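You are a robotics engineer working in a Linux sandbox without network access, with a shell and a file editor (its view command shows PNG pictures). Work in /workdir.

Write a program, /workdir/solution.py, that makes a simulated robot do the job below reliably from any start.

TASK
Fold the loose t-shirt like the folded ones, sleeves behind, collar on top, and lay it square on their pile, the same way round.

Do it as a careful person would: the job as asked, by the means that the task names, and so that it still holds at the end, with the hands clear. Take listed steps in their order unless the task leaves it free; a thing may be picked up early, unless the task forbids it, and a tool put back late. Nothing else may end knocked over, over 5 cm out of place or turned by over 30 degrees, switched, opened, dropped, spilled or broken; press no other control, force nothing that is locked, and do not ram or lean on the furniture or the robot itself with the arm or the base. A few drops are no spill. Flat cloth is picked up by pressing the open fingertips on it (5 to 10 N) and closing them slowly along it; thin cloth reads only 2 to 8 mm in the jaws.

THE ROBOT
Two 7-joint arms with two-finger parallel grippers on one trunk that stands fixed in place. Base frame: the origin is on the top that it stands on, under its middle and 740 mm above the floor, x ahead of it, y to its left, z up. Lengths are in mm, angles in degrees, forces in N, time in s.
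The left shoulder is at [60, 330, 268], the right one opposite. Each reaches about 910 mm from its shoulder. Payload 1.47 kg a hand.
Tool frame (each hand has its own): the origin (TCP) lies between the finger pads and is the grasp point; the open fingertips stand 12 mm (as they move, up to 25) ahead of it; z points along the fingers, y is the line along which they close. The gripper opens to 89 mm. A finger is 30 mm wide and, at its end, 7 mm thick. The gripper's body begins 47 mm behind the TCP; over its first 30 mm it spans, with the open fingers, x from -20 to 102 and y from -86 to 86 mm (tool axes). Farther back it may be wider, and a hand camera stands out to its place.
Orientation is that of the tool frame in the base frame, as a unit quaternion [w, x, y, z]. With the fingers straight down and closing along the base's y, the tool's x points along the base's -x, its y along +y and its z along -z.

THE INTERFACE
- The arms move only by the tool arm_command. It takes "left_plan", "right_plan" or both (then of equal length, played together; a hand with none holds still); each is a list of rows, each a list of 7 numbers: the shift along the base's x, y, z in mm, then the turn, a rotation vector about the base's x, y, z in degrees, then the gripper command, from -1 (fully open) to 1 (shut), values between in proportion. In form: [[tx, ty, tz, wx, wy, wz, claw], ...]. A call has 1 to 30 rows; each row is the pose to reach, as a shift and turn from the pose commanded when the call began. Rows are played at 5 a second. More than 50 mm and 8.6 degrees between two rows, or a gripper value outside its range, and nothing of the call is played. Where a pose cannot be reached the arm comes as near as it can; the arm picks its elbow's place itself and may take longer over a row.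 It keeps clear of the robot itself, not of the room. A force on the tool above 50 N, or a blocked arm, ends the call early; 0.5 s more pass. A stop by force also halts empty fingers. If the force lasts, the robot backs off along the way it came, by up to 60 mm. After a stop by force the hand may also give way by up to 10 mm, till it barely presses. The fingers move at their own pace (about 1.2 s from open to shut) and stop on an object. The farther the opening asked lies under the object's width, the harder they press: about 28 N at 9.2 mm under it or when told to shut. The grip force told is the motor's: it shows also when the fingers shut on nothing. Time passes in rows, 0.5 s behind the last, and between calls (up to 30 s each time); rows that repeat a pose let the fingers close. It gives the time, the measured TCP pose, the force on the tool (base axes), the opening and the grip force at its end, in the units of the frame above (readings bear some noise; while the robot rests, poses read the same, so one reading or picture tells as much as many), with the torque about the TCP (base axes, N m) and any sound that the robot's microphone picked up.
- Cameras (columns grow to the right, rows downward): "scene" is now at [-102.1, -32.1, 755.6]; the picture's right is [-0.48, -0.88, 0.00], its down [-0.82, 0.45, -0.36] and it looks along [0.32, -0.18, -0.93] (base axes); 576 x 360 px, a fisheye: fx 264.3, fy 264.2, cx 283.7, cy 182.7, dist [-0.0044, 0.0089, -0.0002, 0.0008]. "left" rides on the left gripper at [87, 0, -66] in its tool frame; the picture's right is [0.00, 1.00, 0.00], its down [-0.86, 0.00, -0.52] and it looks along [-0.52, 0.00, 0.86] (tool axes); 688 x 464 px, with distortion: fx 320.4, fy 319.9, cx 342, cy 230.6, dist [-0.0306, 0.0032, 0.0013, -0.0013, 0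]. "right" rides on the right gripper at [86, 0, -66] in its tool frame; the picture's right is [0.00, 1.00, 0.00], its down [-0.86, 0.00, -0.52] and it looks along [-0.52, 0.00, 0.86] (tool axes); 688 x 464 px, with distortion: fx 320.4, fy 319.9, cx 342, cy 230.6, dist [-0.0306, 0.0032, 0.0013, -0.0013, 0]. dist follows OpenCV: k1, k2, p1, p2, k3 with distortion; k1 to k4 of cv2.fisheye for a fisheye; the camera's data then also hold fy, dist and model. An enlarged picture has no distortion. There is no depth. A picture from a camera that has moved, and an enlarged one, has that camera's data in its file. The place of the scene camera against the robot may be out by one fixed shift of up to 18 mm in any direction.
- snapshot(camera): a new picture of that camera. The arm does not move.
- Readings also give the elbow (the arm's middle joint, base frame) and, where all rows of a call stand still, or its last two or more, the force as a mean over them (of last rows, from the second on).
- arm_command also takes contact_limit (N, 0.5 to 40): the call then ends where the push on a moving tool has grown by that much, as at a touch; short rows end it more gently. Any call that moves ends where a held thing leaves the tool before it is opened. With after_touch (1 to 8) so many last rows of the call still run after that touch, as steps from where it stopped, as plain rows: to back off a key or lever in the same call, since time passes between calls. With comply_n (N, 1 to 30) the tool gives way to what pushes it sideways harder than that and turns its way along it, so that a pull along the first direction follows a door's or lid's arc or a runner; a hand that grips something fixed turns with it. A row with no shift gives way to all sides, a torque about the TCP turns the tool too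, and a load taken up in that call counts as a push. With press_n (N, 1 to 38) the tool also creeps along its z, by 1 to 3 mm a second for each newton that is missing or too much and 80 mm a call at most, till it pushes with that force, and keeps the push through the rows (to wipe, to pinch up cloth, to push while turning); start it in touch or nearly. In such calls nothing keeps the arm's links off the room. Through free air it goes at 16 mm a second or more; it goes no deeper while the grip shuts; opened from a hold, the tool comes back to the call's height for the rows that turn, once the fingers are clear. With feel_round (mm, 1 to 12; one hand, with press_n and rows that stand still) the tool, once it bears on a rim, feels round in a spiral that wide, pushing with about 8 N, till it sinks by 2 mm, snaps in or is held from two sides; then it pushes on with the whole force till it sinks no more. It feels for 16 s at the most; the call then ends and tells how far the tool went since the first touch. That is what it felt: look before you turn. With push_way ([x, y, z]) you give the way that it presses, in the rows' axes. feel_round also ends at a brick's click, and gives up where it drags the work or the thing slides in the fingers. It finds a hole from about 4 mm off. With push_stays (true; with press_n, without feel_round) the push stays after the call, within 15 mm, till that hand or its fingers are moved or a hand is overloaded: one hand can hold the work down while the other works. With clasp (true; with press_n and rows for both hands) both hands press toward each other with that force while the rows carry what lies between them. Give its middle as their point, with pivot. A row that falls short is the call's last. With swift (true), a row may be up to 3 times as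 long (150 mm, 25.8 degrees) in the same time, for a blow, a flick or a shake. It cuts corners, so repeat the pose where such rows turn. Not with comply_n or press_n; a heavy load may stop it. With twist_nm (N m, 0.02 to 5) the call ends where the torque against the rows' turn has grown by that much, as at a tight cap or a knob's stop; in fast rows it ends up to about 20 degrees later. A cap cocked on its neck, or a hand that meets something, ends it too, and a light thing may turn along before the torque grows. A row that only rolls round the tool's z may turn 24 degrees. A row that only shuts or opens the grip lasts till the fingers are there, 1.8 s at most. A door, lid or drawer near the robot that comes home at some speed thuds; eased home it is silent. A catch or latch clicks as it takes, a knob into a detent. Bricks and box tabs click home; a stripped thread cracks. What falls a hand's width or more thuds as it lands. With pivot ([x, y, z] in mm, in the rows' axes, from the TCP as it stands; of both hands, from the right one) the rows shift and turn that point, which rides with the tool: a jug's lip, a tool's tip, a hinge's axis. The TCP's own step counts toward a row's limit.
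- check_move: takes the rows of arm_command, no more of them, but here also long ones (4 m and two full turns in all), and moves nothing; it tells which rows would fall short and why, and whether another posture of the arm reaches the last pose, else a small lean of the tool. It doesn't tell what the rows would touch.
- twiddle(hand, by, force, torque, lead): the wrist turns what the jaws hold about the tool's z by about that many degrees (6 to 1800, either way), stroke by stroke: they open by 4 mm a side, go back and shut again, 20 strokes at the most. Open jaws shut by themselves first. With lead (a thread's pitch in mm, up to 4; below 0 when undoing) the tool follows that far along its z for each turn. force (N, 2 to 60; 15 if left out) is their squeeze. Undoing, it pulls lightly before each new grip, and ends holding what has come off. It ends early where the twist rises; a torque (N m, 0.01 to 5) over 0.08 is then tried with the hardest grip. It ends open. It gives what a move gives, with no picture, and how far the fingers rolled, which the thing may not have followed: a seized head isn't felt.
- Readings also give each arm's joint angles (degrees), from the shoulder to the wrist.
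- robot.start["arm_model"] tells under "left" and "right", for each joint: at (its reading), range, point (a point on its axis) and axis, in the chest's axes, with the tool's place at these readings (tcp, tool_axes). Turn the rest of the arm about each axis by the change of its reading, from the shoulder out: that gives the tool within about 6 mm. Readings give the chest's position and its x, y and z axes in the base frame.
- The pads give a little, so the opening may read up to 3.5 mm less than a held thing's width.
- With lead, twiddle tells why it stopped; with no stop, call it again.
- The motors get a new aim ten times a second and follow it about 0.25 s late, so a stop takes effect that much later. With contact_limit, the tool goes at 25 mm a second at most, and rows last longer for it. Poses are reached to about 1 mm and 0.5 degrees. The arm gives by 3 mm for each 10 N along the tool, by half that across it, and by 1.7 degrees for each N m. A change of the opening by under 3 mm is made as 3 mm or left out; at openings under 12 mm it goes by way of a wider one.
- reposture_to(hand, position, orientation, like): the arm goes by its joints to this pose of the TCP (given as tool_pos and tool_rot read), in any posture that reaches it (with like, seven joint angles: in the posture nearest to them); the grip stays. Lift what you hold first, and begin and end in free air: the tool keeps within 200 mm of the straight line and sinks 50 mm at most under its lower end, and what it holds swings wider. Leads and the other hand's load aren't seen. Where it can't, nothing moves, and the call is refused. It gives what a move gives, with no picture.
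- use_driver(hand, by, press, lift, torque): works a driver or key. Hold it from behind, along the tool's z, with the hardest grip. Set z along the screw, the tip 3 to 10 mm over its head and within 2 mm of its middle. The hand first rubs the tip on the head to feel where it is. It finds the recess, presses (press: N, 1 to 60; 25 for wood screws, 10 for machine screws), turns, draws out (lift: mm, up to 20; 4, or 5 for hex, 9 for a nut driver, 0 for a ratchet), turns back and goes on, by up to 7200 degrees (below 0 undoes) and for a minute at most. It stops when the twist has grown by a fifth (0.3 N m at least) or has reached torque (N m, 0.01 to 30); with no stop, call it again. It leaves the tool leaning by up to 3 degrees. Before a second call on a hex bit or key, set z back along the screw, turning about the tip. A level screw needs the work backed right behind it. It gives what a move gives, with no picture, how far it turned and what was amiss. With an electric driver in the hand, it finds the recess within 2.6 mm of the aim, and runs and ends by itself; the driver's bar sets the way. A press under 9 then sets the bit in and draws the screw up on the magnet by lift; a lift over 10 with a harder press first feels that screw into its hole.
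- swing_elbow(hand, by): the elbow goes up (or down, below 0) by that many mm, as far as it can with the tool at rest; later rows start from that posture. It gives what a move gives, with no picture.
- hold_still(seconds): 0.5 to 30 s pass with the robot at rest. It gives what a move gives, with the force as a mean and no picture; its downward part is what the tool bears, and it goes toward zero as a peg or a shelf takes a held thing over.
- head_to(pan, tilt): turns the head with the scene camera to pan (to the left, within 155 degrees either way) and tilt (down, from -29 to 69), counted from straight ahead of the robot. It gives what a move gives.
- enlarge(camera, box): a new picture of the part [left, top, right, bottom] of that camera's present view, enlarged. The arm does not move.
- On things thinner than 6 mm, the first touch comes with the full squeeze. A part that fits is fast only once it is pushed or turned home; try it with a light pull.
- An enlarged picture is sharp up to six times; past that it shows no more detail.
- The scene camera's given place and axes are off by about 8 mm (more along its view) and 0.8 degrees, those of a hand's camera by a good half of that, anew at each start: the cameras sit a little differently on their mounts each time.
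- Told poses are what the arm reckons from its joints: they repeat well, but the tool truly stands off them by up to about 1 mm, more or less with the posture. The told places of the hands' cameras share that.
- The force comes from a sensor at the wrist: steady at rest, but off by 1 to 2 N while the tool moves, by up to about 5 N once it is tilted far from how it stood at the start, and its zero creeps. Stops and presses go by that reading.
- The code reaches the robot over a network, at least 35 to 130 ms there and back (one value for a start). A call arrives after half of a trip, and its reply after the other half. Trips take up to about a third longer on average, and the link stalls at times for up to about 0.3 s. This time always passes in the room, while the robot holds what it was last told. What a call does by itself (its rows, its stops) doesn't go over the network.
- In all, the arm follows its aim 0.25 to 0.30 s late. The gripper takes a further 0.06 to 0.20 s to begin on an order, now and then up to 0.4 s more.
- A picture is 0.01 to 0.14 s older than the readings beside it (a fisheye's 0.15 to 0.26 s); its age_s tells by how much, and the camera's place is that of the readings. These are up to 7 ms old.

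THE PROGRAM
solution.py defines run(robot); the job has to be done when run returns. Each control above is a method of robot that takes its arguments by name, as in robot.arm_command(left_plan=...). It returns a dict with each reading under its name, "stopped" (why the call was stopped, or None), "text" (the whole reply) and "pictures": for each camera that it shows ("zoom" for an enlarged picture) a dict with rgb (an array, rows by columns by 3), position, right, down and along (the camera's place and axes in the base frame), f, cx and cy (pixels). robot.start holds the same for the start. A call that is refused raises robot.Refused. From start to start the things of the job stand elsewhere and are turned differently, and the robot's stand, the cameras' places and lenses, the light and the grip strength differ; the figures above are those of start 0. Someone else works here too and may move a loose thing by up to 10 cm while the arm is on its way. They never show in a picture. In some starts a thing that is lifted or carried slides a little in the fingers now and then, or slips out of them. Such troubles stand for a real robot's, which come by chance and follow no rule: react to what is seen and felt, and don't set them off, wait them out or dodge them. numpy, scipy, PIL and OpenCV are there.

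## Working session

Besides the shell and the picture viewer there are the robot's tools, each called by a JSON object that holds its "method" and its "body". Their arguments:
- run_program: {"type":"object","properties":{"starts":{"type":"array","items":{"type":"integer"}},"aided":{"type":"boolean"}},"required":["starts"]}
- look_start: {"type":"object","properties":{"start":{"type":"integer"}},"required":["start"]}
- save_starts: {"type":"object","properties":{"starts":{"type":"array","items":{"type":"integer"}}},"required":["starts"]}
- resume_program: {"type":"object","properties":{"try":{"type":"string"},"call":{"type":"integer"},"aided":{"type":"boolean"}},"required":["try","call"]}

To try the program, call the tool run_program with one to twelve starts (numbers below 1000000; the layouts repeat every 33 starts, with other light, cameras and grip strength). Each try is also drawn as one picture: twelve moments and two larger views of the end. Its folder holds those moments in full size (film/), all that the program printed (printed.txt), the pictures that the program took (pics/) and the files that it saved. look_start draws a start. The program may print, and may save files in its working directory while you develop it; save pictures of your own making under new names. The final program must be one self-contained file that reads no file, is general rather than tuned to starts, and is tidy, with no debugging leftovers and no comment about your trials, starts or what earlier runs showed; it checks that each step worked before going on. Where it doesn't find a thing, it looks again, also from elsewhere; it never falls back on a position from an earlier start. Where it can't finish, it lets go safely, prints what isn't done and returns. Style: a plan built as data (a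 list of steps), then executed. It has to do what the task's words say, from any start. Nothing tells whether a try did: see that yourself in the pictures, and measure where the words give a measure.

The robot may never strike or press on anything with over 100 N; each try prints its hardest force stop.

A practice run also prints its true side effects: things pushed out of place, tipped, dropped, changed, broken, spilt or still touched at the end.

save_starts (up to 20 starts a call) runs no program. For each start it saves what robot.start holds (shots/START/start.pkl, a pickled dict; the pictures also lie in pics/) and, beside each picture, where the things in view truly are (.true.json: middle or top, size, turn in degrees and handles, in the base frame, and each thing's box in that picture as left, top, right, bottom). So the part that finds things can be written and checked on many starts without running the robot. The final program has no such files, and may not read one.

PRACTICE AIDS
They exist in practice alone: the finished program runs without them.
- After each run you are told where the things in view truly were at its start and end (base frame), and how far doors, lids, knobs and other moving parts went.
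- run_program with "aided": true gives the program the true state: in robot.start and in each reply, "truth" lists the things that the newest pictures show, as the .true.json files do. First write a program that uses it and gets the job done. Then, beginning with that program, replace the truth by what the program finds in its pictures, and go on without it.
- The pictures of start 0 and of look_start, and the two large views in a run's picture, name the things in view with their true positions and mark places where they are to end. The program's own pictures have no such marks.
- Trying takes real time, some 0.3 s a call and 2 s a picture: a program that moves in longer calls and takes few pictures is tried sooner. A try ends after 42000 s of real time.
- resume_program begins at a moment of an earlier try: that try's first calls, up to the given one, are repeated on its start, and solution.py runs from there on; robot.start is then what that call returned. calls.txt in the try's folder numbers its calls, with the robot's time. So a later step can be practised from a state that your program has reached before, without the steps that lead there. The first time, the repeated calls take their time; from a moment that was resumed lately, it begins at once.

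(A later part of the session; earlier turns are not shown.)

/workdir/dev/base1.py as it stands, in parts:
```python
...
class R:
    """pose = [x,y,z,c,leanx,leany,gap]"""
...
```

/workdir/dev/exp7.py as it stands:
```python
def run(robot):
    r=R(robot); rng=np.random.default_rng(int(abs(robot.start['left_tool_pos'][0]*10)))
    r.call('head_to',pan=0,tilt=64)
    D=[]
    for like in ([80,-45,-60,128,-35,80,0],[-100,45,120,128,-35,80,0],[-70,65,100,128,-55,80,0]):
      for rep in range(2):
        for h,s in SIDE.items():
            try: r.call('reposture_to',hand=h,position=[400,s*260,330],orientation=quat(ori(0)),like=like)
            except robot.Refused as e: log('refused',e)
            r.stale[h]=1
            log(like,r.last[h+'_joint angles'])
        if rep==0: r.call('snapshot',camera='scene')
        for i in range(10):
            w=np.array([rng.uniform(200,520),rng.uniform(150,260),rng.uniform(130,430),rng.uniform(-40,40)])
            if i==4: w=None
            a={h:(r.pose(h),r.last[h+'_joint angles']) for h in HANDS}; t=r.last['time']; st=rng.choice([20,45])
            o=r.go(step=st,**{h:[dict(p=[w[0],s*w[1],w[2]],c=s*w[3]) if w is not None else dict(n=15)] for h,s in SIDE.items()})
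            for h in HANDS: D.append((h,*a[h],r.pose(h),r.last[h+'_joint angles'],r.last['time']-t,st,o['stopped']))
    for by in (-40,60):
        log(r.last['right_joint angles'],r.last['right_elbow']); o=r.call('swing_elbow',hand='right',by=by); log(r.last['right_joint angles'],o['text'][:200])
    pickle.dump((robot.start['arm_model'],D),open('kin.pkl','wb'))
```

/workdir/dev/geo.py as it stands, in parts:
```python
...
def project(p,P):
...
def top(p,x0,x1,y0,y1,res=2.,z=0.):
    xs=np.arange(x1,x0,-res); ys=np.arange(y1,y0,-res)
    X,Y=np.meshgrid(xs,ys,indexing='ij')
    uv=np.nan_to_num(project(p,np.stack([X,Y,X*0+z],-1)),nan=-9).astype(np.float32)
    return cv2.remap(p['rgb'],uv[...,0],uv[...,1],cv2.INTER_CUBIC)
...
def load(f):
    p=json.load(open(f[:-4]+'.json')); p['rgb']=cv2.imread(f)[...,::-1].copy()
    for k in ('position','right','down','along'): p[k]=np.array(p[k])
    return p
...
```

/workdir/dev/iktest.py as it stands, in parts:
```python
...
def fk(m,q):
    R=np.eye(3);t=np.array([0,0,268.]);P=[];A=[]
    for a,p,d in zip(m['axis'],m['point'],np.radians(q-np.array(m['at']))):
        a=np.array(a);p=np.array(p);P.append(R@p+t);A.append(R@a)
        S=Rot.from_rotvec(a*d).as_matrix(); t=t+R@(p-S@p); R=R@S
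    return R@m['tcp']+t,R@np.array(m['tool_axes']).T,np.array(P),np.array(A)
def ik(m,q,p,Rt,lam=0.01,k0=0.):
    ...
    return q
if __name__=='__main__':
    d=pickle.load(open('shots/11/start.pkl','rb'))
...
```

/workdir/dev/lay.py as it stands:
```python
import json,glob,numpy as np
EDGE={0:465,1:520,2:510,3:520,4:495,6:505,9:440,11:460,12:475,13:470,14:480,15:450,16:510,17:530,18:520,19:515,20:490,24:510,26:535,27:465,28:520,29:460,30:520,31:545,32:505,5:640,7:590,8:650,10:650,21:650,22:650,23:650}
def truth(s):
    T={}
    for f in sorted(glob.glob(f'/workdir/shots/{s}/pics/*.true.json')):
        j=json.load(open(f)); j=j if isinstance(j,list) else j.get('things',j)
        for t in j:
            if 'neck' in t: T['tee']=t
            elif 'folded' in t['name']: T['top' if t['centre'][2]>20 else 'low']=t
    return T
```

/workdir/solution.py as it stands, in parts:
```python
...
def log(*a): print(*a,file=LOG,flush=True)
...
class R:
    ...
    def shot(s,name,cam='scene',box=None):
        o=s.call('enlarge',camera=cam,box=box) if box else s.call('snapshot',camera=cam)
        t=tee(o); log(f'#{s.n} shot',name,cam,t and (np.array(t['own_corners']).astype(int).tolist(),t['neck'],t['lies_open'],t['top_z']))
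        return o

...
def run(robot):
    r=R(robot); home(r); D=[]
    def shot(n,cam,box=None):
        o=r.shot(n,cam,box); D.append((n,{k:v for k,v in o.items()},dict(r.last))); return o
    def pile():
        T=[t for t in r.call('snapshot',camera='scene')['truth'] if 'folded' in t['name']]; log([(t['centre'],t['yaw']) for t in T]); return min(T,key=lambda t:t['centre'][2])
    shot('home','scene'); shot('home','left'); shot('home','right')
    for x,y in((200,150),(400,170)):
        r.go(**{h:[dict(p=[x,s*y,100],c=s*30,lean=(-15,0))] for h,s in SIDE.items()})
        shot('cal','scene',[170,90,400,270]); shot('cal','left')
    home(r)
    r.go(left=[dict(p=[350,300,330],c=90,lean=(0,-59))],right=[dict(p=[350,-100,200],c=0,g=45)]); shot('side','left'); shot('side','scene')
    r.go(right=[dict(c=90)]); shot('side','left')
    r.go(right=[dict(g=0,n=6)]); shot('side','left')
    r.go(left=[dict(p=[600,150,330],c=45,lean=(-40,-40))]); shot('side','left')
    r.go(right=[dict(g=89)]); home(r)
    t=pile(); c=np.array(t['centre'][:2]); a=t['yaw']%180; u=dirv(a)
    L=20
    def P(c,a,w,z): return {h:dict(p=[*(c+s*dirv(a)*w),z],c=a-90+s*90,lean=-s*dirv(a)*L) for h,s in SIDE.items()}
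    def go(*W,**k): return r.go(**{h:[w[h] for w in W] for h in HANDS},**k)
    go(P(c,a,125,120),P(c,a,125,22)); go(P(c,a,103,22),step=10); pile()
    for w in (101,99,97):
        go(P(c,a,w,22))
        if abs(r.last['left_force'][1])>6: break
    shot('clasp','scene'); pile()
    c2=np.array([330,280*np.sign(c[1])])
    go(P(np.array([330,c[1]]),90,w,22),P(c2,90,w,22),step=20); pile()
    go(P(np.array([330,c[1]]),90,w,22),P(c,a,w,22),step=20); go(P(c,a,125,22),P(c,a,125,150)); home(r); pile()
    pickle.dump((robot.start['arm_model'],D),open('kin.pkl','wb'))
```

View /workdir/view/k.png

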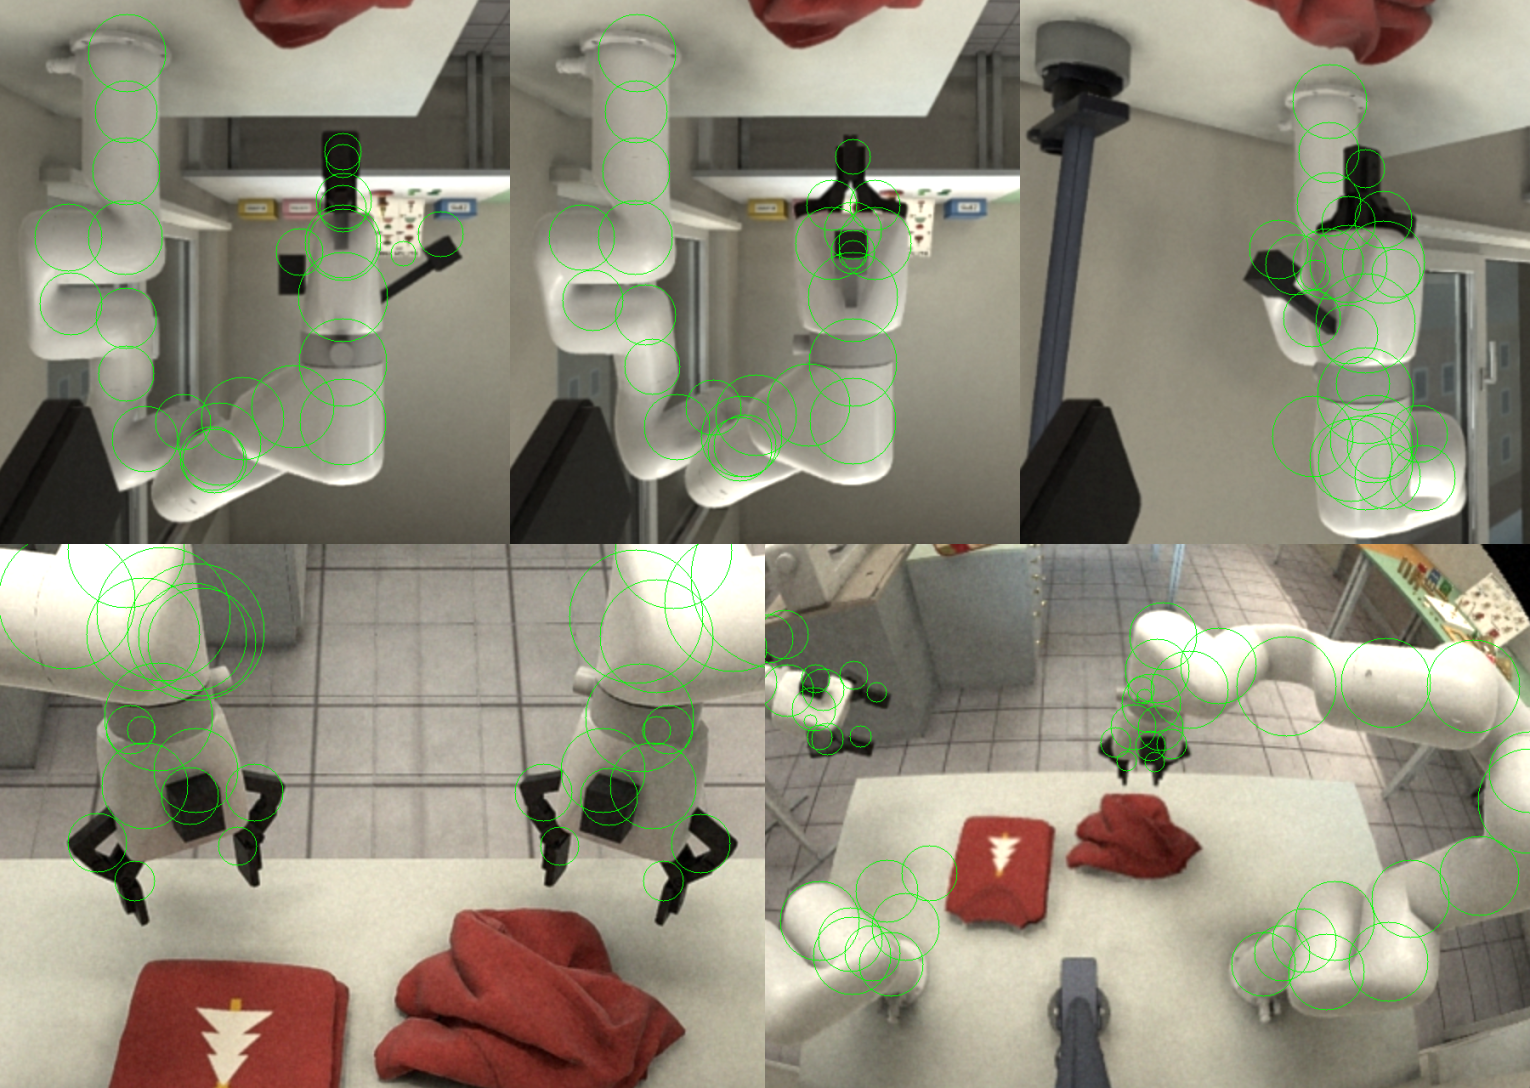

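```bash
cd /workdir; cat > /tmp/t.py <<'E'
import sys,glob,pickle; sys.path.insert(0,'dev')
from geo import *; from lay import *
from scipy.spatial.transform import Rotation as Rot
from scipy import ndimage as ni
np.set_printoptions(precision=1,suppress=True,linewidth=150)
rows=[];crops=[];trees=[]
for f in sorted(glob.glob('shots/*/start.pkl')):
    s=int(f.split('/')[1]); S=pickle.load(open(f,'rb')); T=truth(s)['top']
    for h in('left','right'):
        p=S['pictures'][h]; q=S[h+'_tool_rot']; R=Rot.from_quat(q[1:]+q[:1]); t=np.array(S[h+'_tool_pos']); g=S[h+'_finger_gap']/2
        tips=t+R.apply([[14,-g-3.5,12.5],[14,g+3.5,12.5]]); uv=project(p,tips)
        v=cv2.GaussianBlur(p['rgb'].max(2),(0,0),1).astype(float); obs=[]
        for (u0,v0),sg in zip(uv,(-1,1)):
            seed=(int(v0+85),int(u0+sg*35)); d=np.median(v[seed[0]-5:seed[0]+5,seed[1]-5:seed[1]+5]); bg=np.median(v[int(v0)-40:int(v0)-25,int(u0)-20:int(u0)+20])
            lab,n=ni.label(v<(d+bg)/2); m=lab==lab[seed]; ys,xs=np.nonzero(m); y0=ys.min(); obs.append([xs[ys==y0+3].mean(),y0-.5])
        e=np.array(obs)-uv
        if len(crops)<12: 
            im=p['rgb'][270:400,140:550].copy()
            for a,b in zip(obs,uv): cv2.circle(im,(int(a[0])-140,int(a[1])-270),2,(0,255,0),-1); cv2.circle(im,(int(b[0])-140,int(b[1])-270),2,(0,0,255),-1)
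            crops.append(im)
        if np.abs(e).max()>30: print('bad',s,h); continue
        ax=np.array([p['right'],p['down'],p['along']])
        def res(x): return (project(dict(p,position=p['position']+x@ax),tips)-obs).ravel()
        from scipy.optimize import least_squares
        x=least_squares(res,np.zeros(3)).x; out=[s,*x]
        for k in(0,1):
            P=dict(p,position=p['position']+k*x@ax); c=T['centre']; im=top(P,c[0]-100,c[0]+100,c[1]-100,c[1]+100,1,42).astype(float)
            red=(im[...,0]>1.6*im[...,1])&(im[...,0]-im[...,1]>15); hole=ni.binary_fill_holes(red)&~red
            if not 1000<hole.sum()<4000: out+=[np.nan]*4; continue
            ij=np.argwhere(hole).mean(0); d=100-ij; a=np.radians(T['yaw']); out+=[*d,d@[np.cos(a),np.sin(a)],d@[-np.sin(a),np.cos(a)]]
            if k and len(trees)<6: trees.append(im.astype(np.uint8)); print(hole.sum())
        rows.append(out)
A=np.array(rows); print(len(A),'shift mean',A[:,1:4].mean(0),'sd',A[:,1:4].std(0)); A=A[~np.isnan(A).any(1)]; print(len(A)); print('raw',A[:,6:8].mean(0),A[:,6:8].std(0),'cal',A[:,10:12].mean(0),A[:,10:12].std(0))
print(np.round(A[:,[0,1,2,3,6,7,10,11]],1))
im=np.vstack([np.hstack(crops[i:i+3]) for i in range(0,12,3)]); tr=np.hstack(trees); im=np.vstack([im,np.pad(tr,((0,0),(0,im.shape[1]-tr.shape[1]),(0,0)))]); cv2.imwrite('view/k.png',im[...,::-1])
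E
python3 /tmp/t.py
```

```text
bad 0 right
bad 1 right
bad 10 left
bad 10 right
bad 11 left
bad 11 right
bad 12 right
bad 13 right
bad 14 right
bad 15 right
bad 16 right
bad 17 left
bad 17 right
bad 18 right
bad 19 left
bad 19 right
bad 2 left
bad 2 right
bad 20 right
bad 22 right
bad 23 left
bad 24 left
bad 24 right
bad 26 left
bad 26 right
bad 27 left
bad 27 right
bad 28 left
bad 28 right
bad 29 left
bad 29 right
bad 3 left
bad 3 right
bad 30 left
bad 30 right
bad 31 right
bad 32 left
bad 32 right
bad 33 left
bad 33 right
bad 34 left
bad 34 right
2468
bad 37 right
2513
bad 4 right
bad 49 left
bad 49 right
bad 52 right
bad 57 left
bad 57 right
bad 6 left
bad 6 right
bad 63 left
bad 63 rightTraceback (most recent call last):
  File "/tmp/t.py", line 8, in <module>
    s=int(f.split('/')[1]); S=pickle.load(open(f,'rb')); T=truth(s)['top']
                                                           ~~~~~~~~^^^^^^^
KeyError: 'top'
```

View /workdir/view/k.png

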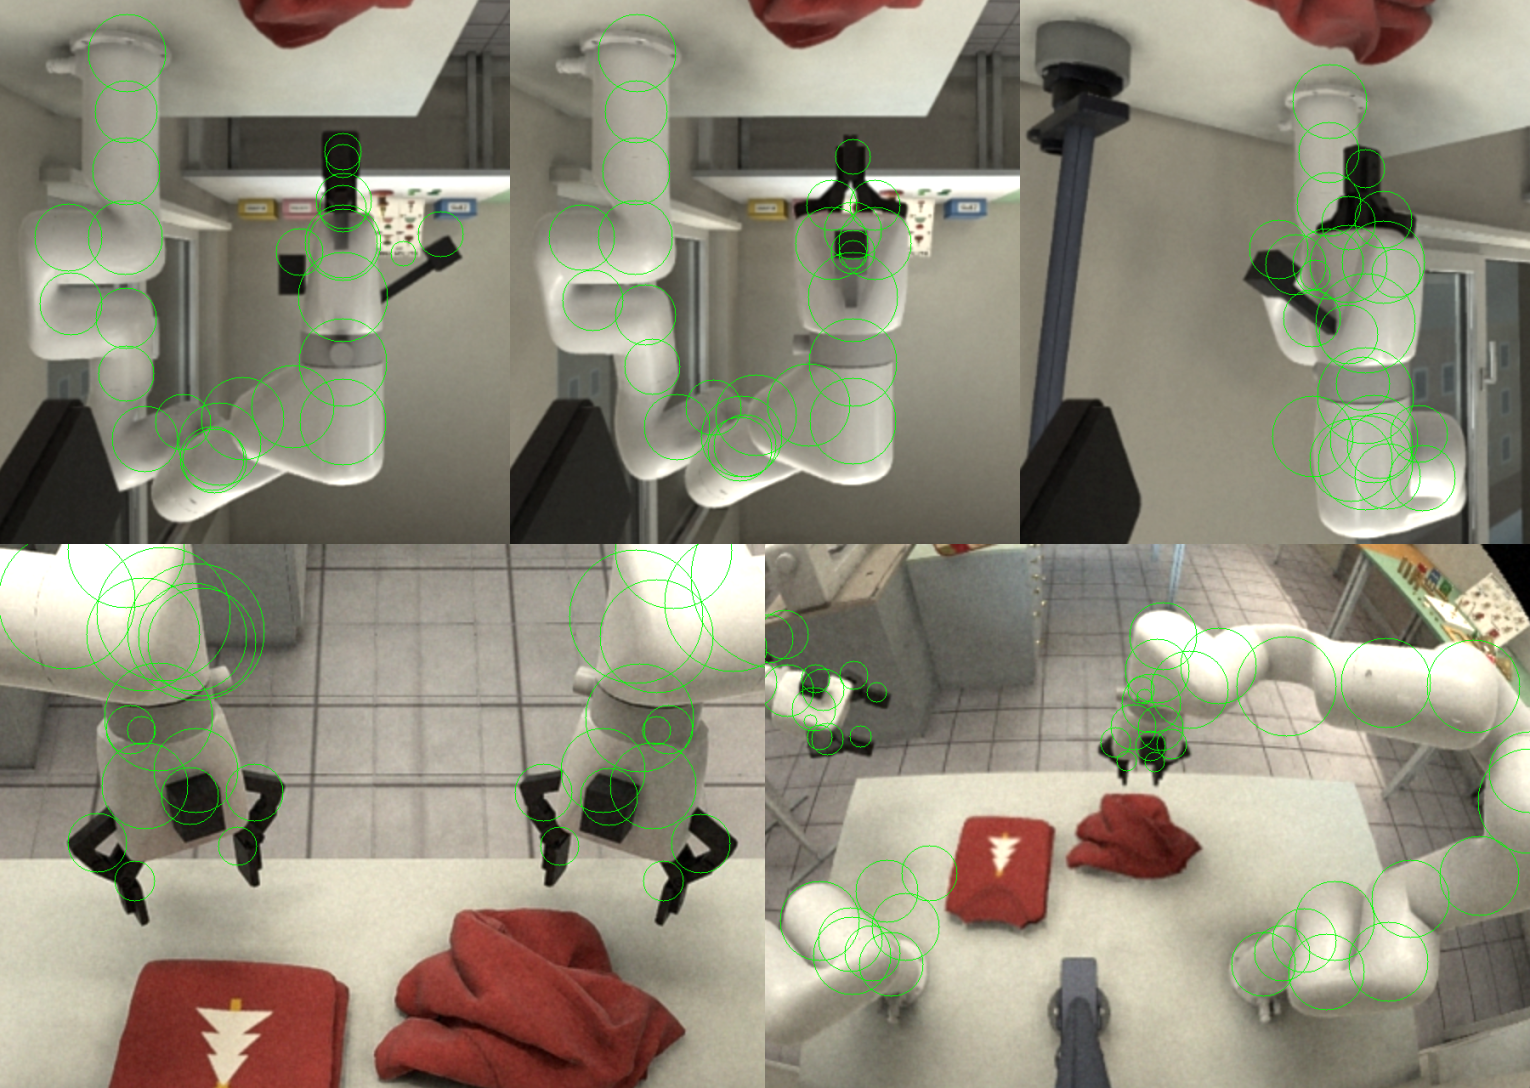

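```bash
cd /workdir; sed -i "s/T=truth(s)\['top'\]/T=truth(s%33)['top']/; s/print('bad',s,h); continue/continue/" /tmp/t.py; python3 /tmp/t.py
```

```text
2468
2513
2309
2332
2321
27 shift mean [0.2 1.9 4.7] sd [2.8 3.2 4.8]
5
raw [ -4.7 -33. ] [5.8 2.1] cal [ -3.9 -35.1] [3.8 3.2]
[[ 37.    1.5  -0.7   8.1   4.4 -32.2   2.7 -34.5]
 [  4.    1.7   0.2   0.8  -3.5 -35.5  -1.9 -36. ]
 [ 67.    5.1   3.1   5.  -12.4 -35.6  -7.  -39.2]
 [ 82.    3.5   3.8   2.7  -9.1 -31.5  -6.1 -36.3]
 [ 96.   -3.5   0.4   3.   -2.8 -30.4  -7.2 -29.4]]
```

View /workdir/view/k.png

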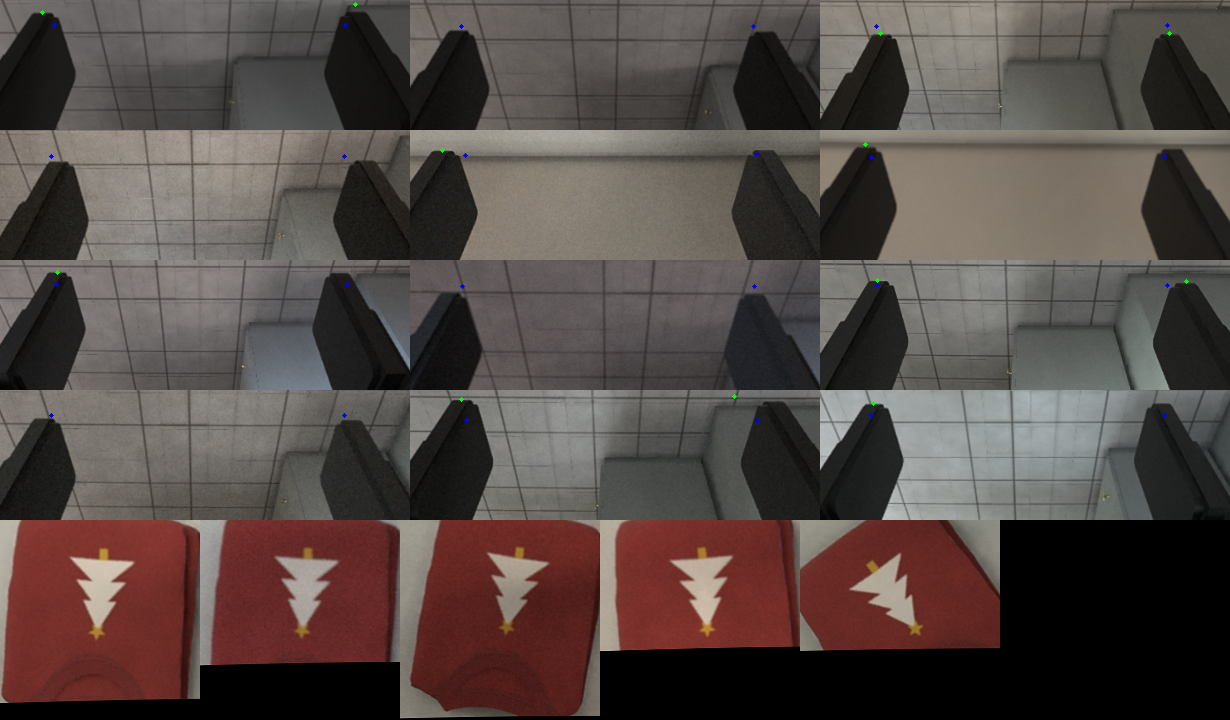

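```bash
cd /workdir; cat > /tmp/t.py <<'E'
import sys,glob,pickle; sys.path.insert(0,'dev')
from geo import *; from lay import *
from scipy import ndimage as ni
np.set_printoptions(precision=2,suppress=True,linewidth=150)
ims=[];st=[]
for f in sorted(glob.glob('shots/*/start.pkl')):
    s=int(f.split('/')[1]); S=pickle.load(open(f,'rb'))
    for h in('left','right'):
        p=S['pictures'][h]; im=cv2.GaussianBlur(p['rgb'],(0,0),.8).astype(float); r,g,b=im.transpose(2,0,1)
        v=(r-g)/(r+g+25); core=ni.binary_erosion(v>.15,iterations=3); out=ni.binary_erosion(v<.15,iterations=4)
        if core.sum()>1000: st.append([*np.percentile(v[core],[1,50]),*np.percentile(v[out],[50,99.9]),np.median((g-b)[core]/(g+b+25)[core])])
        if core.sum()>5000 and len(ims)<12 and s%3==0:
            o=p['rgb'].copy(); cs,_=cv2.findContours((v>.17).astype(np.uint8),cv2.RETR_LIST,cv2.CHAIN_APPROX_NONE); cv2.drawContours(o,cs,-1,(0,255,0),1); ims.append(o[:300])
st=np.array(st); print(st.min(0),st.mean(0),st.max(0))
cv2.imwrite('view/k.png',cv2.resize(np.vstack([np.hstack(ims[i:i+3]) for i in range(0,9,3)])[...,::-1],None,fx=.8,fy=.8,interpolation=cv2.INTER_AREA))
E
python3 /tmp/t.py
```

```text
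[ 0.22  0.31 -0.03  0.   -0.01] [0.27 0.36 0.01 0.05 0.04] [0.33 0.41 0.06 0.1  0.07]
```

View /workdir/view/k.png

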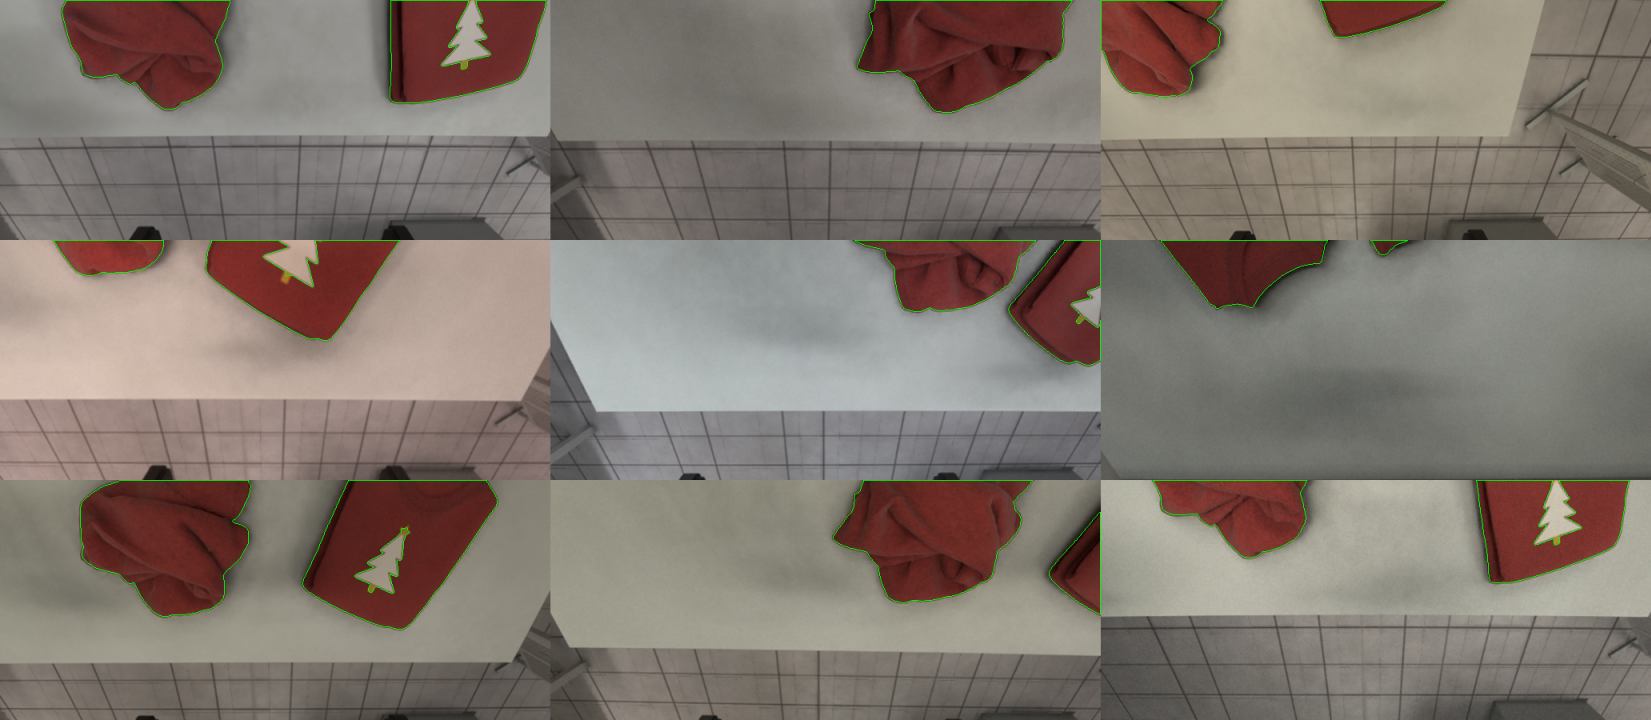

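```bash
mkdir -p /workdir/src; cd /workdir/src; cat > a_head.py <<'E'
"""Fold the loose t-shirt like the folded ones and lay it on their pile.

The heap is drawn out by a sleeve, stretched between both sleeves and then laid
face down by its hem. Both sides are folded in, the shoulders are folded down to
the hem, and the packet is carried to the pile by its folded edge. A pile that is
in the way is slid aside and put back afterwards. A hand camera measures the shirt
before and after every move.

Lengths are in mm, angles in degrees and forces in N, in the robot's base frame.
"""
from itertools import product

import cv2
import numpy as np
from scipy import ndimage
from scipy.optimize import least_squares
from scipy.spatial.transform import Rotation

# The robot.
SIDE = {"left": 1, "right": -1}
OTHER = {"left": "right", "right": "left"}
BASE = {hand: np.array([60.0, 330.0 * side]) for hand, side in SIDE.items()}
BASE_RADIUS = 63
OPEN = 89                # widest opening of the fingers
TIP = 25                 # nearly shut fingertips stand this far ahead of the TCP
HOVER = 130              # fingertip height at which work on the table begins and ends
REAR = -150              # no link goes farther back than the head's mast does

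# The shirt, flat: (across, along) from the middle of its hem.
SHIRT_LENGTH = 428
HEM_WIDTH = 305
# The shirt, folded.
PILE_WIDTH, PILE_LENGTH, PILE_HEIGHT = 189, 229, 42
PRINT_TO_MIDDLE = 34     # from the middle of the chest print to that of a folded shirt


class Trouble(Exception):
    """A move could not be made, or did not have its effect."""


class Undone(Trouble):
    """The shirt is out of shape and has to be spread out anew."""


# ---------------------------------------------------------------- geometry

def wrap(angle):
    return (angle + 180) % 360 - 180


def direction(angle):
    return np.array([np.cos(np.radians(angle)), np.sin(np.radians(angle))])


def bearing(vector):
    return float(np.degrees(np.arctan2(vector[1], vector[0])))


def norm(vectors):
    return np.linalg.norm(vectors, axis=-1)


def shortfall(value, wanted, tolerance):
    """A cost: 0 down to `wanted`, 1 at `tolerance` below it, and rising fast."""
    return (np.maximum(wanted - value, 0) / tolerance) ** 2


class Frame:
    """A place on the table, with an `along` axis and an `across` axis to its left."""

    def __init__(self, origin, heading):
        self.origin, self.heading = np.asarray(origin, float), wrap(heading)
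        self.along, self.across = direction(heading), direction(heading + 90)

    def at(self, across, along):
        return (self.origin + np.multiply.outer(across, self.across)
                + np.multiply.outer(along, self.along))

    def local(self, points):
        offset = points - self.origin
        return offset @ self.across, offset @ self.along

    def shifted(self, across, along):
        return Frame(self.at(across, along), self.heading)


def pile_distance(pile, points):
    """How far the points lie outside the pile's rectangle (negative inside)."""
    across, along = pile.local(points)
    across, along = abs(across) - PILE_WIDTH / 2, abs(along) - PILE_LENGTH / 2
    inside = np.minimum(np.maximum(across, along), 0)
    return np.hypot(np.maximum(across, 0), np.maximum(along, 0)) + inside


def tool_poses(keys):
    """TCP positions and tool orientations for keys as a Path holds them."""
    keys = np.atleast_2d(keys)
    zero = np.zeros(len(keys))
    lean = Rotation.from_rotvec(np.c_[keys[:, 5], -keys[:, 4], zero], degrees=True)
    yaw = Rotation.from_rotvec(np.c_[zero, zero, keys[:, 3] + 180], degrees=True)
    turn = lean * yaw * Rotation.from_rotvec([0, np.pi, 0])
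    return keys[:, :3] - turn.apply([0, 0, TIP]), turn


class Path:
    """One way for a hand to make a move; `cost` says how much less it is liked.

    A key is [x, y, z, yaw, lean x, lean y, opening]: the place of the fingertips,
    the bearing of the hand's camera, and the angle by which the fingers point off
    the vertical, as a vector on the table.
    """

    def __init__(self, xy, z, yaw, lean=(0, 0), gap=OPEN, cost=0.0):
        self.keys = [np.array([*xy, z, yaw, *lean, gap], float)]
        self.rows = [0]
        self.cost = cost

    def to(self, xy=None, z=None, turn=0, lean=None, gap=None, pace=45, rows=1):
        """Adds a key, reached at `pace` mm a row and in at least `rows` rows."""
        key = self.keys[-1].copy()
        key[3] += turn
        for part, value in ((slice(0, 2), xy), (2, z), (slice(4, 6), lean), (6, gap)):
            if value is not None:
                key[part] = value
        change = key - self.keys[-1]
        self.rows.append(int(np.ceil(max(rows, norm(change[:3]) / pace, norm(change[3:6]) / 8))))
        self.keys.append(key)
        return self

    def arc(self, xy, z, height, steps):
        """Adds half an ellipse that ends at `xy`, `z`."""
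        start = self.keys[-1]
        for share in np.arange(1, steps + 1) / steps:
            self.to(start[:2] + (xy - start[:2]) * (1 - np.cos(np.pi * share)) / 2,
                    start[2] + (z - start[2]) * share + height * np.sin(np.pi * share))
        return self

    def release(self, away=(0, 0)):
        """Adds letting go and rising, at first with a shift by `away`."""
        xy, z = self.keys[-1][:2], self.keys[-1][2]
        self.to(z=z + 2, gap=32, rows=3).to(xy + away, z + 40, rows=2)
        return self.to(z=z + HOVER)


def pinch_path(xy, yaw, lean=(0, 0), surface=0.5, gap=45, cost=0.0):
    """A path that sets the open fingertips on cloth at height `surface` and shuts them."""
    touch = surface + 15 * np.sin(np.radians(norm(lean)))
    path = Path(xy, surface + HOVER, yaw, lean, gap, cost)
    return path.to(z=touch + 10).to(z=touch, rows=2).to(gap=0)


SHUT_KEY = 3             # the key of a pinch_path at which the fingers have shut


def sample(paths, first=1, last=None):
    """The rows that take all paths in step through keys first..last: [path, row, 7]."""
    keys = np.array([path.keys for path in paths])
    counts = np.max([path.rows for path in paths], axis=0)
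    last = len(counts) - 1 if last is None else last
    rows = [keys[:, i - 1] + (keys[:, i] - keys[:, i - 1]) * (j + 1) / counts[i]
            for i in range(first, last + 1) for j in range(counts[i])]
    return np.stack(rows, axis=1) if rows else keys[:, :0]


E
cat > b_arms.py <<'E'
# ---------------------------------------------------------------- arms

# Balls [x, y, z, radius] that cover the head's mast, and a hand in its tool frame.
MAST_BALLS = np.array([[0, 0, 15, 40], [45, 0, 72, 28], [0, 0, 80, 35], [-125, 0, 760, 70]]
                      + [[-0.2 * z, 0, 85 + z, 28] for z in range(60, 660, 60)])
HAND_BALLS = np.array([[0, 0, 8, 17], [0, 0, 8, 17], [0, 22, -45, 24], [0, -22, -45, 24],
                       [0, 20, -85, 36], [0, -20, -85, 36], [90, 0, -78, 23],
                       [55, 0, -108, 14], [-42, 0, -105, 24], [0, 0, -135, 46],
                       [0, 0, -195, 44], [0, 0, -260, 44]], float)
FINGER_TRAVEL = np.array([0.5, -0.5, 0.45, -0.45] + [0] * 8)
LINK_RADII = np.array([60, 50, 50, 55, 50, 50, 50, 50, 65, 60, 50, 45, 45, 45], float)
RADII = np.r_[LINK_RADII, HAND_BALLS[:, 3]]
SHOULDER, FOREARM, HAND, FINGERS = slice(0, 8), slice(8, 14), slice(14, 26), slice(14, 16)
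WORST_COST = 30          # no move that costs more is made


def clearance(balls, radii, others, other_radii):
    """The smallest distance between two sets of balls, over their last axis."""
    gaps = norm(balls[..., :, None, :] - others[..., None, :, :])
    return (gaps - radii[:, None] - other_radii).min(axis=(-2, -1))


class Chain:
    """The kinematics of one arm, for many postures (in radians) at once."""

    def __init__(self, hand, start):
        model, chest = start["arm_model"][hand], np.array(start["chest position"])
        self.hand, self.side = hand, SIDE[hand]
        self.axes = np.array(model["axis"]) / norm(model["axis"])[:, None]
        self.points, self.tcp = chest + model["point"], chest + model["tcp"]
        self.tool = np.array(model["tool_axes"]).T
        self.zero, self.limits = np.radians(model["at"]), np.radians(model["range"]).T

    def forward(self, joints):
        """TCP, tool axes, and a point and the axis of every joint."""
        turn, shift = np.tile(np.eye(3), (len(joints), 1, 1)), np.zeros((len(joints), 3))
        points, axes = [], []
        for axis, point, angle in zip(self.axes, self.points, (joints - self.zero).T):
            points.append(turn @ point + shift)
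            axes.append(turn @ axis)
            turn = turn @ Rotation.from_rotvec(np.outer(angle, axis)).as_matrix()
            shift = points[-1] - turn @ point
        return turn @ self.tcp + shift, turn @ self.tool, np.stack(points, 1), np.stack(axes, 1)

    def solve(self, joints, keys, steps, swing=None):
        """Moves the joints as little as possible to reach the keys, as the robot does.

        With `swing`, the elbow is put that far outside the arm's upright plane.
        Returns the joints and the remaining error.
        """
        places, turns = tool_poses(keys)
        outward = self.side * np.cross(places - self.points[1], [0, 0, 1])
        outward /= norm(outward)[:, None]
        for _ in range(steps):
            tcp, tool, points, axes = self.forward(joints)
            error = np.c_[(places - tcp) / 1000,
                          (turns * Rotation.from_matrix(tool).inv()).as_rotvec()]
            effect = np.dstack([np.cross(axes, tcp[:, None] - points) / 1000, axes])
            if swing is not None:
                elbow = (np.cross(axes, points[:, 3:4] - points) * outward[:, None]).sum(2)
                effect = np.dstack([effect, elbow * (np.arange(7) < 3) / 1000])
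                offset = ((points[:, 3] - points[:, 1]) * outward).sum(1)
                error = np.c_[error, (swing - offset) / 1000]
            normal = effect.transpose(0, 2, 1) @ effect + 1e-4 * np.eye(error.shape[1])
            change = (effect @ np.linalg.solve(normal, error[..., None]))[..., 0]
            joints = joints + change / np.maximum(abs(change).max(1, keepdims=True) / 0.5, 1)
        return joints, norm(error) * 1000

    def postures(self, keys):
        """Postures all round the elbow's swing for each key, and each one's key index."""
        index, swing, branch = np.array(list(product(
            range(len(keys)), range(-240, 241, 40), (1, -1)))).T
        keys = keys[index]
        reach = keys[:, :2] - BASE[self.hand]
        azimuth = self.side * np.degrees(np.arctan2(reach[:, 1], reach[:, 0]))
        ahead = np.clip(0.8 * (norm(reach) - 500), -150, 150)
        aside = np.degrees(np.arctan2(branch * swing, branch * ahead))
        tilt = branch * np.degrees(np.arcsin(np.hypot(swing, ahead) / 300))
        seeds = np.tile([0.0, 0, 0, 115, 0, 70, 0], (len(keys), 1))
        seeds[:, [0, 1, 2, 6]] = np.c_[azimuth - aside, tilt, aside,
                                       azimuth - self.side * keys[:, 3]]
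        joints, error = self.solve(np.radians(seeds), keys, 12, swing)
        joints = np.radians(wrap(np.degrees(joints)))
        good = (error < 1) & (joints > self.limits[0]).all(1) & (joints < self.limits[1]).all(1)
        return joints[good], index[good]

    def balls(self, joints, gaps):
        """The middles of the balls that cover arm and hand; RADII gives their sizes."""
        tcp, tool, points, axes = self.forward(joints)
        shoulder, elbow, wrist = points[:, 1], points[:, 3], points[:, 5]
        up, housing, upper, _, fore, pitch, _ = self.side * axes.transpose(1, 0, 2)
        links = [shoulder - 250 * up, shoulder - 170 * up, shoulder - 90 * up, shoulder,
                 shoulder + 80 * housing, shoulder + 80 * housing + 110 * upper,
                 shoulder + 120 * upper, shoulder + 210 * upper,
                 elbow, wrist - 290 * fore, wrist - 190 * fore,
                 wrist - 95 * fore - 65 * pitch, wrist - 65 * pitch, wrist]
        hand = HAND_BALLS[:, :3] + np.outer(gaps, FINGER_TRAVEL)[..., None] * [0, 1, 0]
        hand = tcp[:, None] + hand @ tool.transpose(0, 2, 1)
        return np.concatenate([np.stack(links, 1), hand], axis=1)

    def strain(self, joints, balls, wall):
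        """The cost of nearing joint limits, singular postures, walls and the robot."""
        margin = np.degrees(np.minimum(joints - self.limits[0], self.limits[1] - joints))
        room = np.min([
            (balls[..., 0] - RADII).min(1) - REAR + 10,
            wall - (balls[..., 0] + RADII).max(1) - 5,
            balls[:, FOREARM, 2].min(1) - 140,
            clearance(balls, RADII, MAST_BALLS[:, :3], MAST_BALLS[:, 3]),
            clearance(balls[:, HAND], RADII[HAND], balls[:, SHOULDER], RADII[SHOULDER])], axis=0)
        return (shortfall(room, 22, 4) + shortfall(margin.min(1), 16, 3)
                + shortfall(np.hypot(np.sin(joints[:, 1]), np.cos(joints[:, 2])), 0.55, 0.1)
                + shortfall(np.degrees(joints[:, 3]), 50, 5)
                + shortfall(np.degrees(joints[:, 5]), 25, 7))

    def candidates(self, paths, rows, now, wall):
        """Follows every path from every posture: costs, path indices, postures, balls."""
        starts, index = self.postures(rows[:, 0])
        if not len(index):
            raise Trouble("out of reach")
        joints, worst, trace = starts, np.zeros(len(index)), []
        for keys in rows[index].transpose(1, 0, 2):
            joints, error = self.solve(joints, keys, 3)
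            trace.append(self.balls(joints, keys[:, 6]))
            worst = np.maximum(worst, self.strain(joints, trace[-1], wall) + error ** 2)
        cost = worst + np.array([path.cost for path in paths])[index] + 0.25 * norm(starts - now)
        for share in (0.25, 0.5, 0.75):
            balls = self.balls(now + share * (starts - now), rows[index, 0, 6])
            cost += (shortfall(wall - (balls[..., 0] + RADII).max(1), 20, 4)
                     + shortfall((balls[..., 0] - RADII).min(1), REAR, 4)
                     + np.minimum(shortfall(balls[:, FINGERS, 2].min(1), 100, 20), 3))
        best = np.argsort(cost)[:24]
        return cost[best], index[best], starts[best], np.stack(trace, 1)[best]


class Arms:
    """Chooses among paths and postures, and plays them on the robot."""

    def __init__(self, robot):
        self.robot, self.reading = robot, robot.start
        self.chains = {hand: Chain(hand, robot.start) for hand in SIDE}
        self.wall = np.inf
        self.aim = {hand: self.measured(hand) for hand in SIDE}

    def measured(self, hand):
        """The key at which the hand stands."""
        turn = Rotation.from_quat(np.roll(self.reading[hand + "_tool_rot"], -1))
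        fingers = turn.apply([0, 0, 1])
        lean = direction(bearing(fingers)) * np.degrees(np.arccos(np.clip(-fingers[2], -1, 1)))
        upright = Rotation.from_rotvec([-lean[1], lean[0], 0], degrees=True) * turn
        return np.array([*(self.reading[hand + "_tool_pos"] + TIP * fingers),
                         bearing(upright.apply([1, 0, 0])), *lean, self.gap(hand)])

    def gap(self, hand):
        return self.reading[hand + "_finger_gap"]

    def force(self, hand):
        return np.array(self.reading[hand + "_force"])

    def joints(self, hand):
        return np.radians(self.reading[hand + "_joint angles"])

    def rank(self, options):
        """The safe choices from {hand: paths}, best first: (cost, {hand: (path, joints)})."""
        rows = iter(sample([path for paths in options.values() for path in paths]))
        costs, traces, picks = {}, {}, {}
        for hand, paths in options.items():
            own = np.array([np.vstack([path.keys[0], next(rows)]) for path in paths])
            try:
                costs[hand], index, starts, traces[hand] = self.chains[hand].candidates(
                    paths, own, self.joints(hand), self.wall)
            except Trouble:
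                return []
            picks[hand] = [(paths[i], start) for i, start in zip(index, starts)]
        for hand in SIDE.keys() - options.keys():
            costs[hand] = np.zeros(1)
            traces[hand] = self.chains[hand].balls(self.joints(hand)[None], [OPEN])[None]
        ranked = []
        for i, cost in enumerate(costs["left"]):
            apart = clearance(traces["left"][i], RADII, traces["right"], RADII).min(1)
            for j, total in enumerate(cost + costs["right"] + shortfall(apart, 30, 5)):
                if total < WORST_COST:
                    choice = {"left": i, "right": j}
                    ranked.append((total, {hand: picks[hand][choice[hand]] for hand in options}))
        return sorted(ranked, key=lambda entry: entry[0])

    def stage(self, *alternatives):
        """Brings the hands to the start of the best paths on offer, and returns those."""
        ranked = [entry for options in alternatives for entry in self.rank(options)]
        for _, choice in sorted(ranked, key=lambda entry: entry[0])[:30]:
            if all([self.reposture(hand, path.keys[0], joints)
                    for hand, (path, joints) in choice.items()]):
                paths = {hand: path for hand, (path, _) in choice.items()}
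                if any(abs(self.gap(hand) - path.keys[0][6]) > 5 for hand, path in paths.items()):
                    self.send({hand: path.keys[:1] for hand, path in paths.items()})
                return paths
        raise Trouble("the arms have no safe way to make the move")

    def reposture(self, hand, key, joints):
        """Goes to the key through free air. False if the robot refuses."""
        if abs(joints - self.joints(hand)).max() < 0.02:
            return True
        places, turns = tool_poses(key)
        try:
            reply = self.robot.reposture_to(
                hand=hand, position=places[0].tolist(), like=np.degrees(joints).tolist(),
                orientation=np.roll(turns.as_quat()[0], 1).tolist())
        except self.robot.Refused:
            return False
        self.take(reply, {hand: key})
        return True

    def take(self, reply, aims, may_stop=False):
        """Notes a move's reply, and checks that the hands came to their aims."""
        self.reading = reply
        self.aim.update(aims)
        short = any(norm(self.measured(hand)[:3] - key[:3]) > 12 for hand, key in aims.items())
        if reply["stopped"] or short:
            self.aim.update({hand: self.measured(hand) for hand in aims})
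            if not may_stop:
                raise Trouble(reply["stopped"] or "a hand fell short of its aim")

    def send(self, rows, **limits):
        """Plays {hand: keys}, one row for each key."""
        for first in range(0, max(map(len, rows.values())), 30):
            plans, aims = {}, {}
            for hand, keys in rows.items():
                keys = np.array(keys[first:first + 30])
                (place, turn), (places, turns) = tool_poses(self.aim[hand]), tool_poses(keys)
                plans[hand + "_plan"] = np.c_[
                    places - place, (turns * turn.inv()).as_rotvec(degrees=True),
                    np.clip(1 - 2 * keys[:, 6] / OPEN, -1, 1)].tolist()
                aims[hand] = keys[-1]
            self.take(self.robot.arm_command(**plans, **limits), aims, may_stop=bool(limits))

    def play(self, paths, first=1, last=None):
        self.send(dict(zip(paths, sample(list(paths.values()), first, last))))

    def here(self, hand):
        """A path that begins where the hand is."""
        x, y, z, yaw, *lean, gap = self.aim[hand]
        return Path((x, y), z, yaw, lean, gap)

    def pinch(self, paths, press=6):
        """Plays staged pinch paths until the fingers have shut on cloth."""
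        unloaded = {hand: self.force(hand)[2] for hand in paths}
        self.play(paths, last=SHUT_KEY - 1)
        for _ in range(6):
            excess = {hand: self.force(hand)[2] - unloaded[hand] - press for hand in paths}
            fixes = {hand: self.here(hand).to(z=self.aim[hand][2] + np.clip(over / 2.5, -2.5, 3))
                     for hand, over in excess.items() if not -3 <= over <= 5}
            if not fixes:
                break
            self.play(fixes)
        self.play({hand: self.here(hand).to(gap=0) for hand in paths})
        if min(map(self.gap, paths)) < 1.8:
            raise Trouble("the fingers caught no cloth")

    def park(self, *hands):
        """Takes the hands out to their own sides."""
        for hand in hands:
            place = np.array([340, 420 * SIDE[hand], 300])
            if norm(self.aim[hand][:3] - place) > 5:
                self.stage({hand: [Path(place[:2], place[2], 0, gap=self.gap(hand))]})

    def let_go(self):
        """Lowers whatever is held, opens the fingers and lifts them clear."""
        held = [hand for hand in SIDE if 1.8 < self.gap(hand) < 20]
        if held:
            self.play({hand: self.here(hand).to(z=min(self.aim[hand][2], 110), gap=0)
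                       for hand in held})
        self.play({hand: self.here(hand).to(gap=max(self.gap(hand), 45))
                   .to(z=max(self.aim[hand][2], HOVER + PILE_HEIGHT)) for hand in SIDE})


E
cat > c_eye.py <<'E'
# ---------------------------------------------------------------- seeing

CELL = 2                 # size of a cell in the maps of the table


class View:
    """A hand camera's picture, with `error` (shift and turn of its mount) taken out."""

    def __init__(self, picture, error=np.zeros(6)):
        self.picture = picture
        axes = np.array([picture["right"], picture["down"], picture["along"]]).T
        self.position = picture["position"] + axes @ error[:3]
        self.axes = axes @ Rotation.from_rotvec(error[3:], degrees=True).as_matrix()

    def colours(self, middle, half, z):
        """The cells of a square round `middle` at height z, and their colours."""
        steps = np.arange(-half, half, CELL)
        cells = middle + np.stack(np.meshgrid(steps, steps, indexing="ij"), axis=-1)
        rays = (np.dstack([cells, np.full(cells.shape[:2], z)]) - self.position) @ self.axes
        x, y = (rays[..., i] / np.maximum(rays[..., 2], 1) for i in (0, 1))
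        picture, r2 = self.picture, np.minimum(x * x + y * y, 4)
        k1, k2, p1, p2, k3 = picture.get("dist", np.zeros(5))
        radial = 1 + r2 * (k1 + r2 * (k2 + r2 * k3))
        columns = picture["f"] * (x * radial + 2 * p1 * x * y + p2 * (r2 + 2 * x * x))
        rows = (picture.get("fy", picture["f"])
                * (y * radial + 2 * p2 * x * y + p1 * (r2 + 2 * y * y)))
        image = cv2.GaussianBlur(np.asarray(picture["rgb"], np.float32), (0, 0), 0.6)
        return cells, cv2.remap(image, np.float32(columns + picture["cx"]),
                                np.float32(rows + picture["cy"]), cv2.INTER_LINEAR)

    def cloth(self, z, middle=None, half=520):
        """Cells at height z, which of them show red cloth, and their colours."""
        cells, colours = self.colours(self.position[:2] if middle is None else middle, half, z)
        red, green, blue = colours.transpose(2, 0, 1)
        mask = ((red - green) / (red + green + 25) > 0.17) & (
            (green - blue) / (green + blue + 25) < 0.2)
        return cells, mask, colours

    def prints(self, z):
        """Frames on the chest prints that lie in full view, heading for the collar."""
        cells, mask, _ = self.cloth(z)
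        labels, count = ndimage.label(ndimage.binary_fill_holes(mask) & ~mask)
        found = []
        for label in np.flatnonzero(np.bincount(labels.ravel()) * CELL ** 2 > 1200)[1:]:
            points = cells[labels == label]
            spread = (points - points.mean(0)) @ [1, 1j]
            if 35 < abs(spread).max() < 75:
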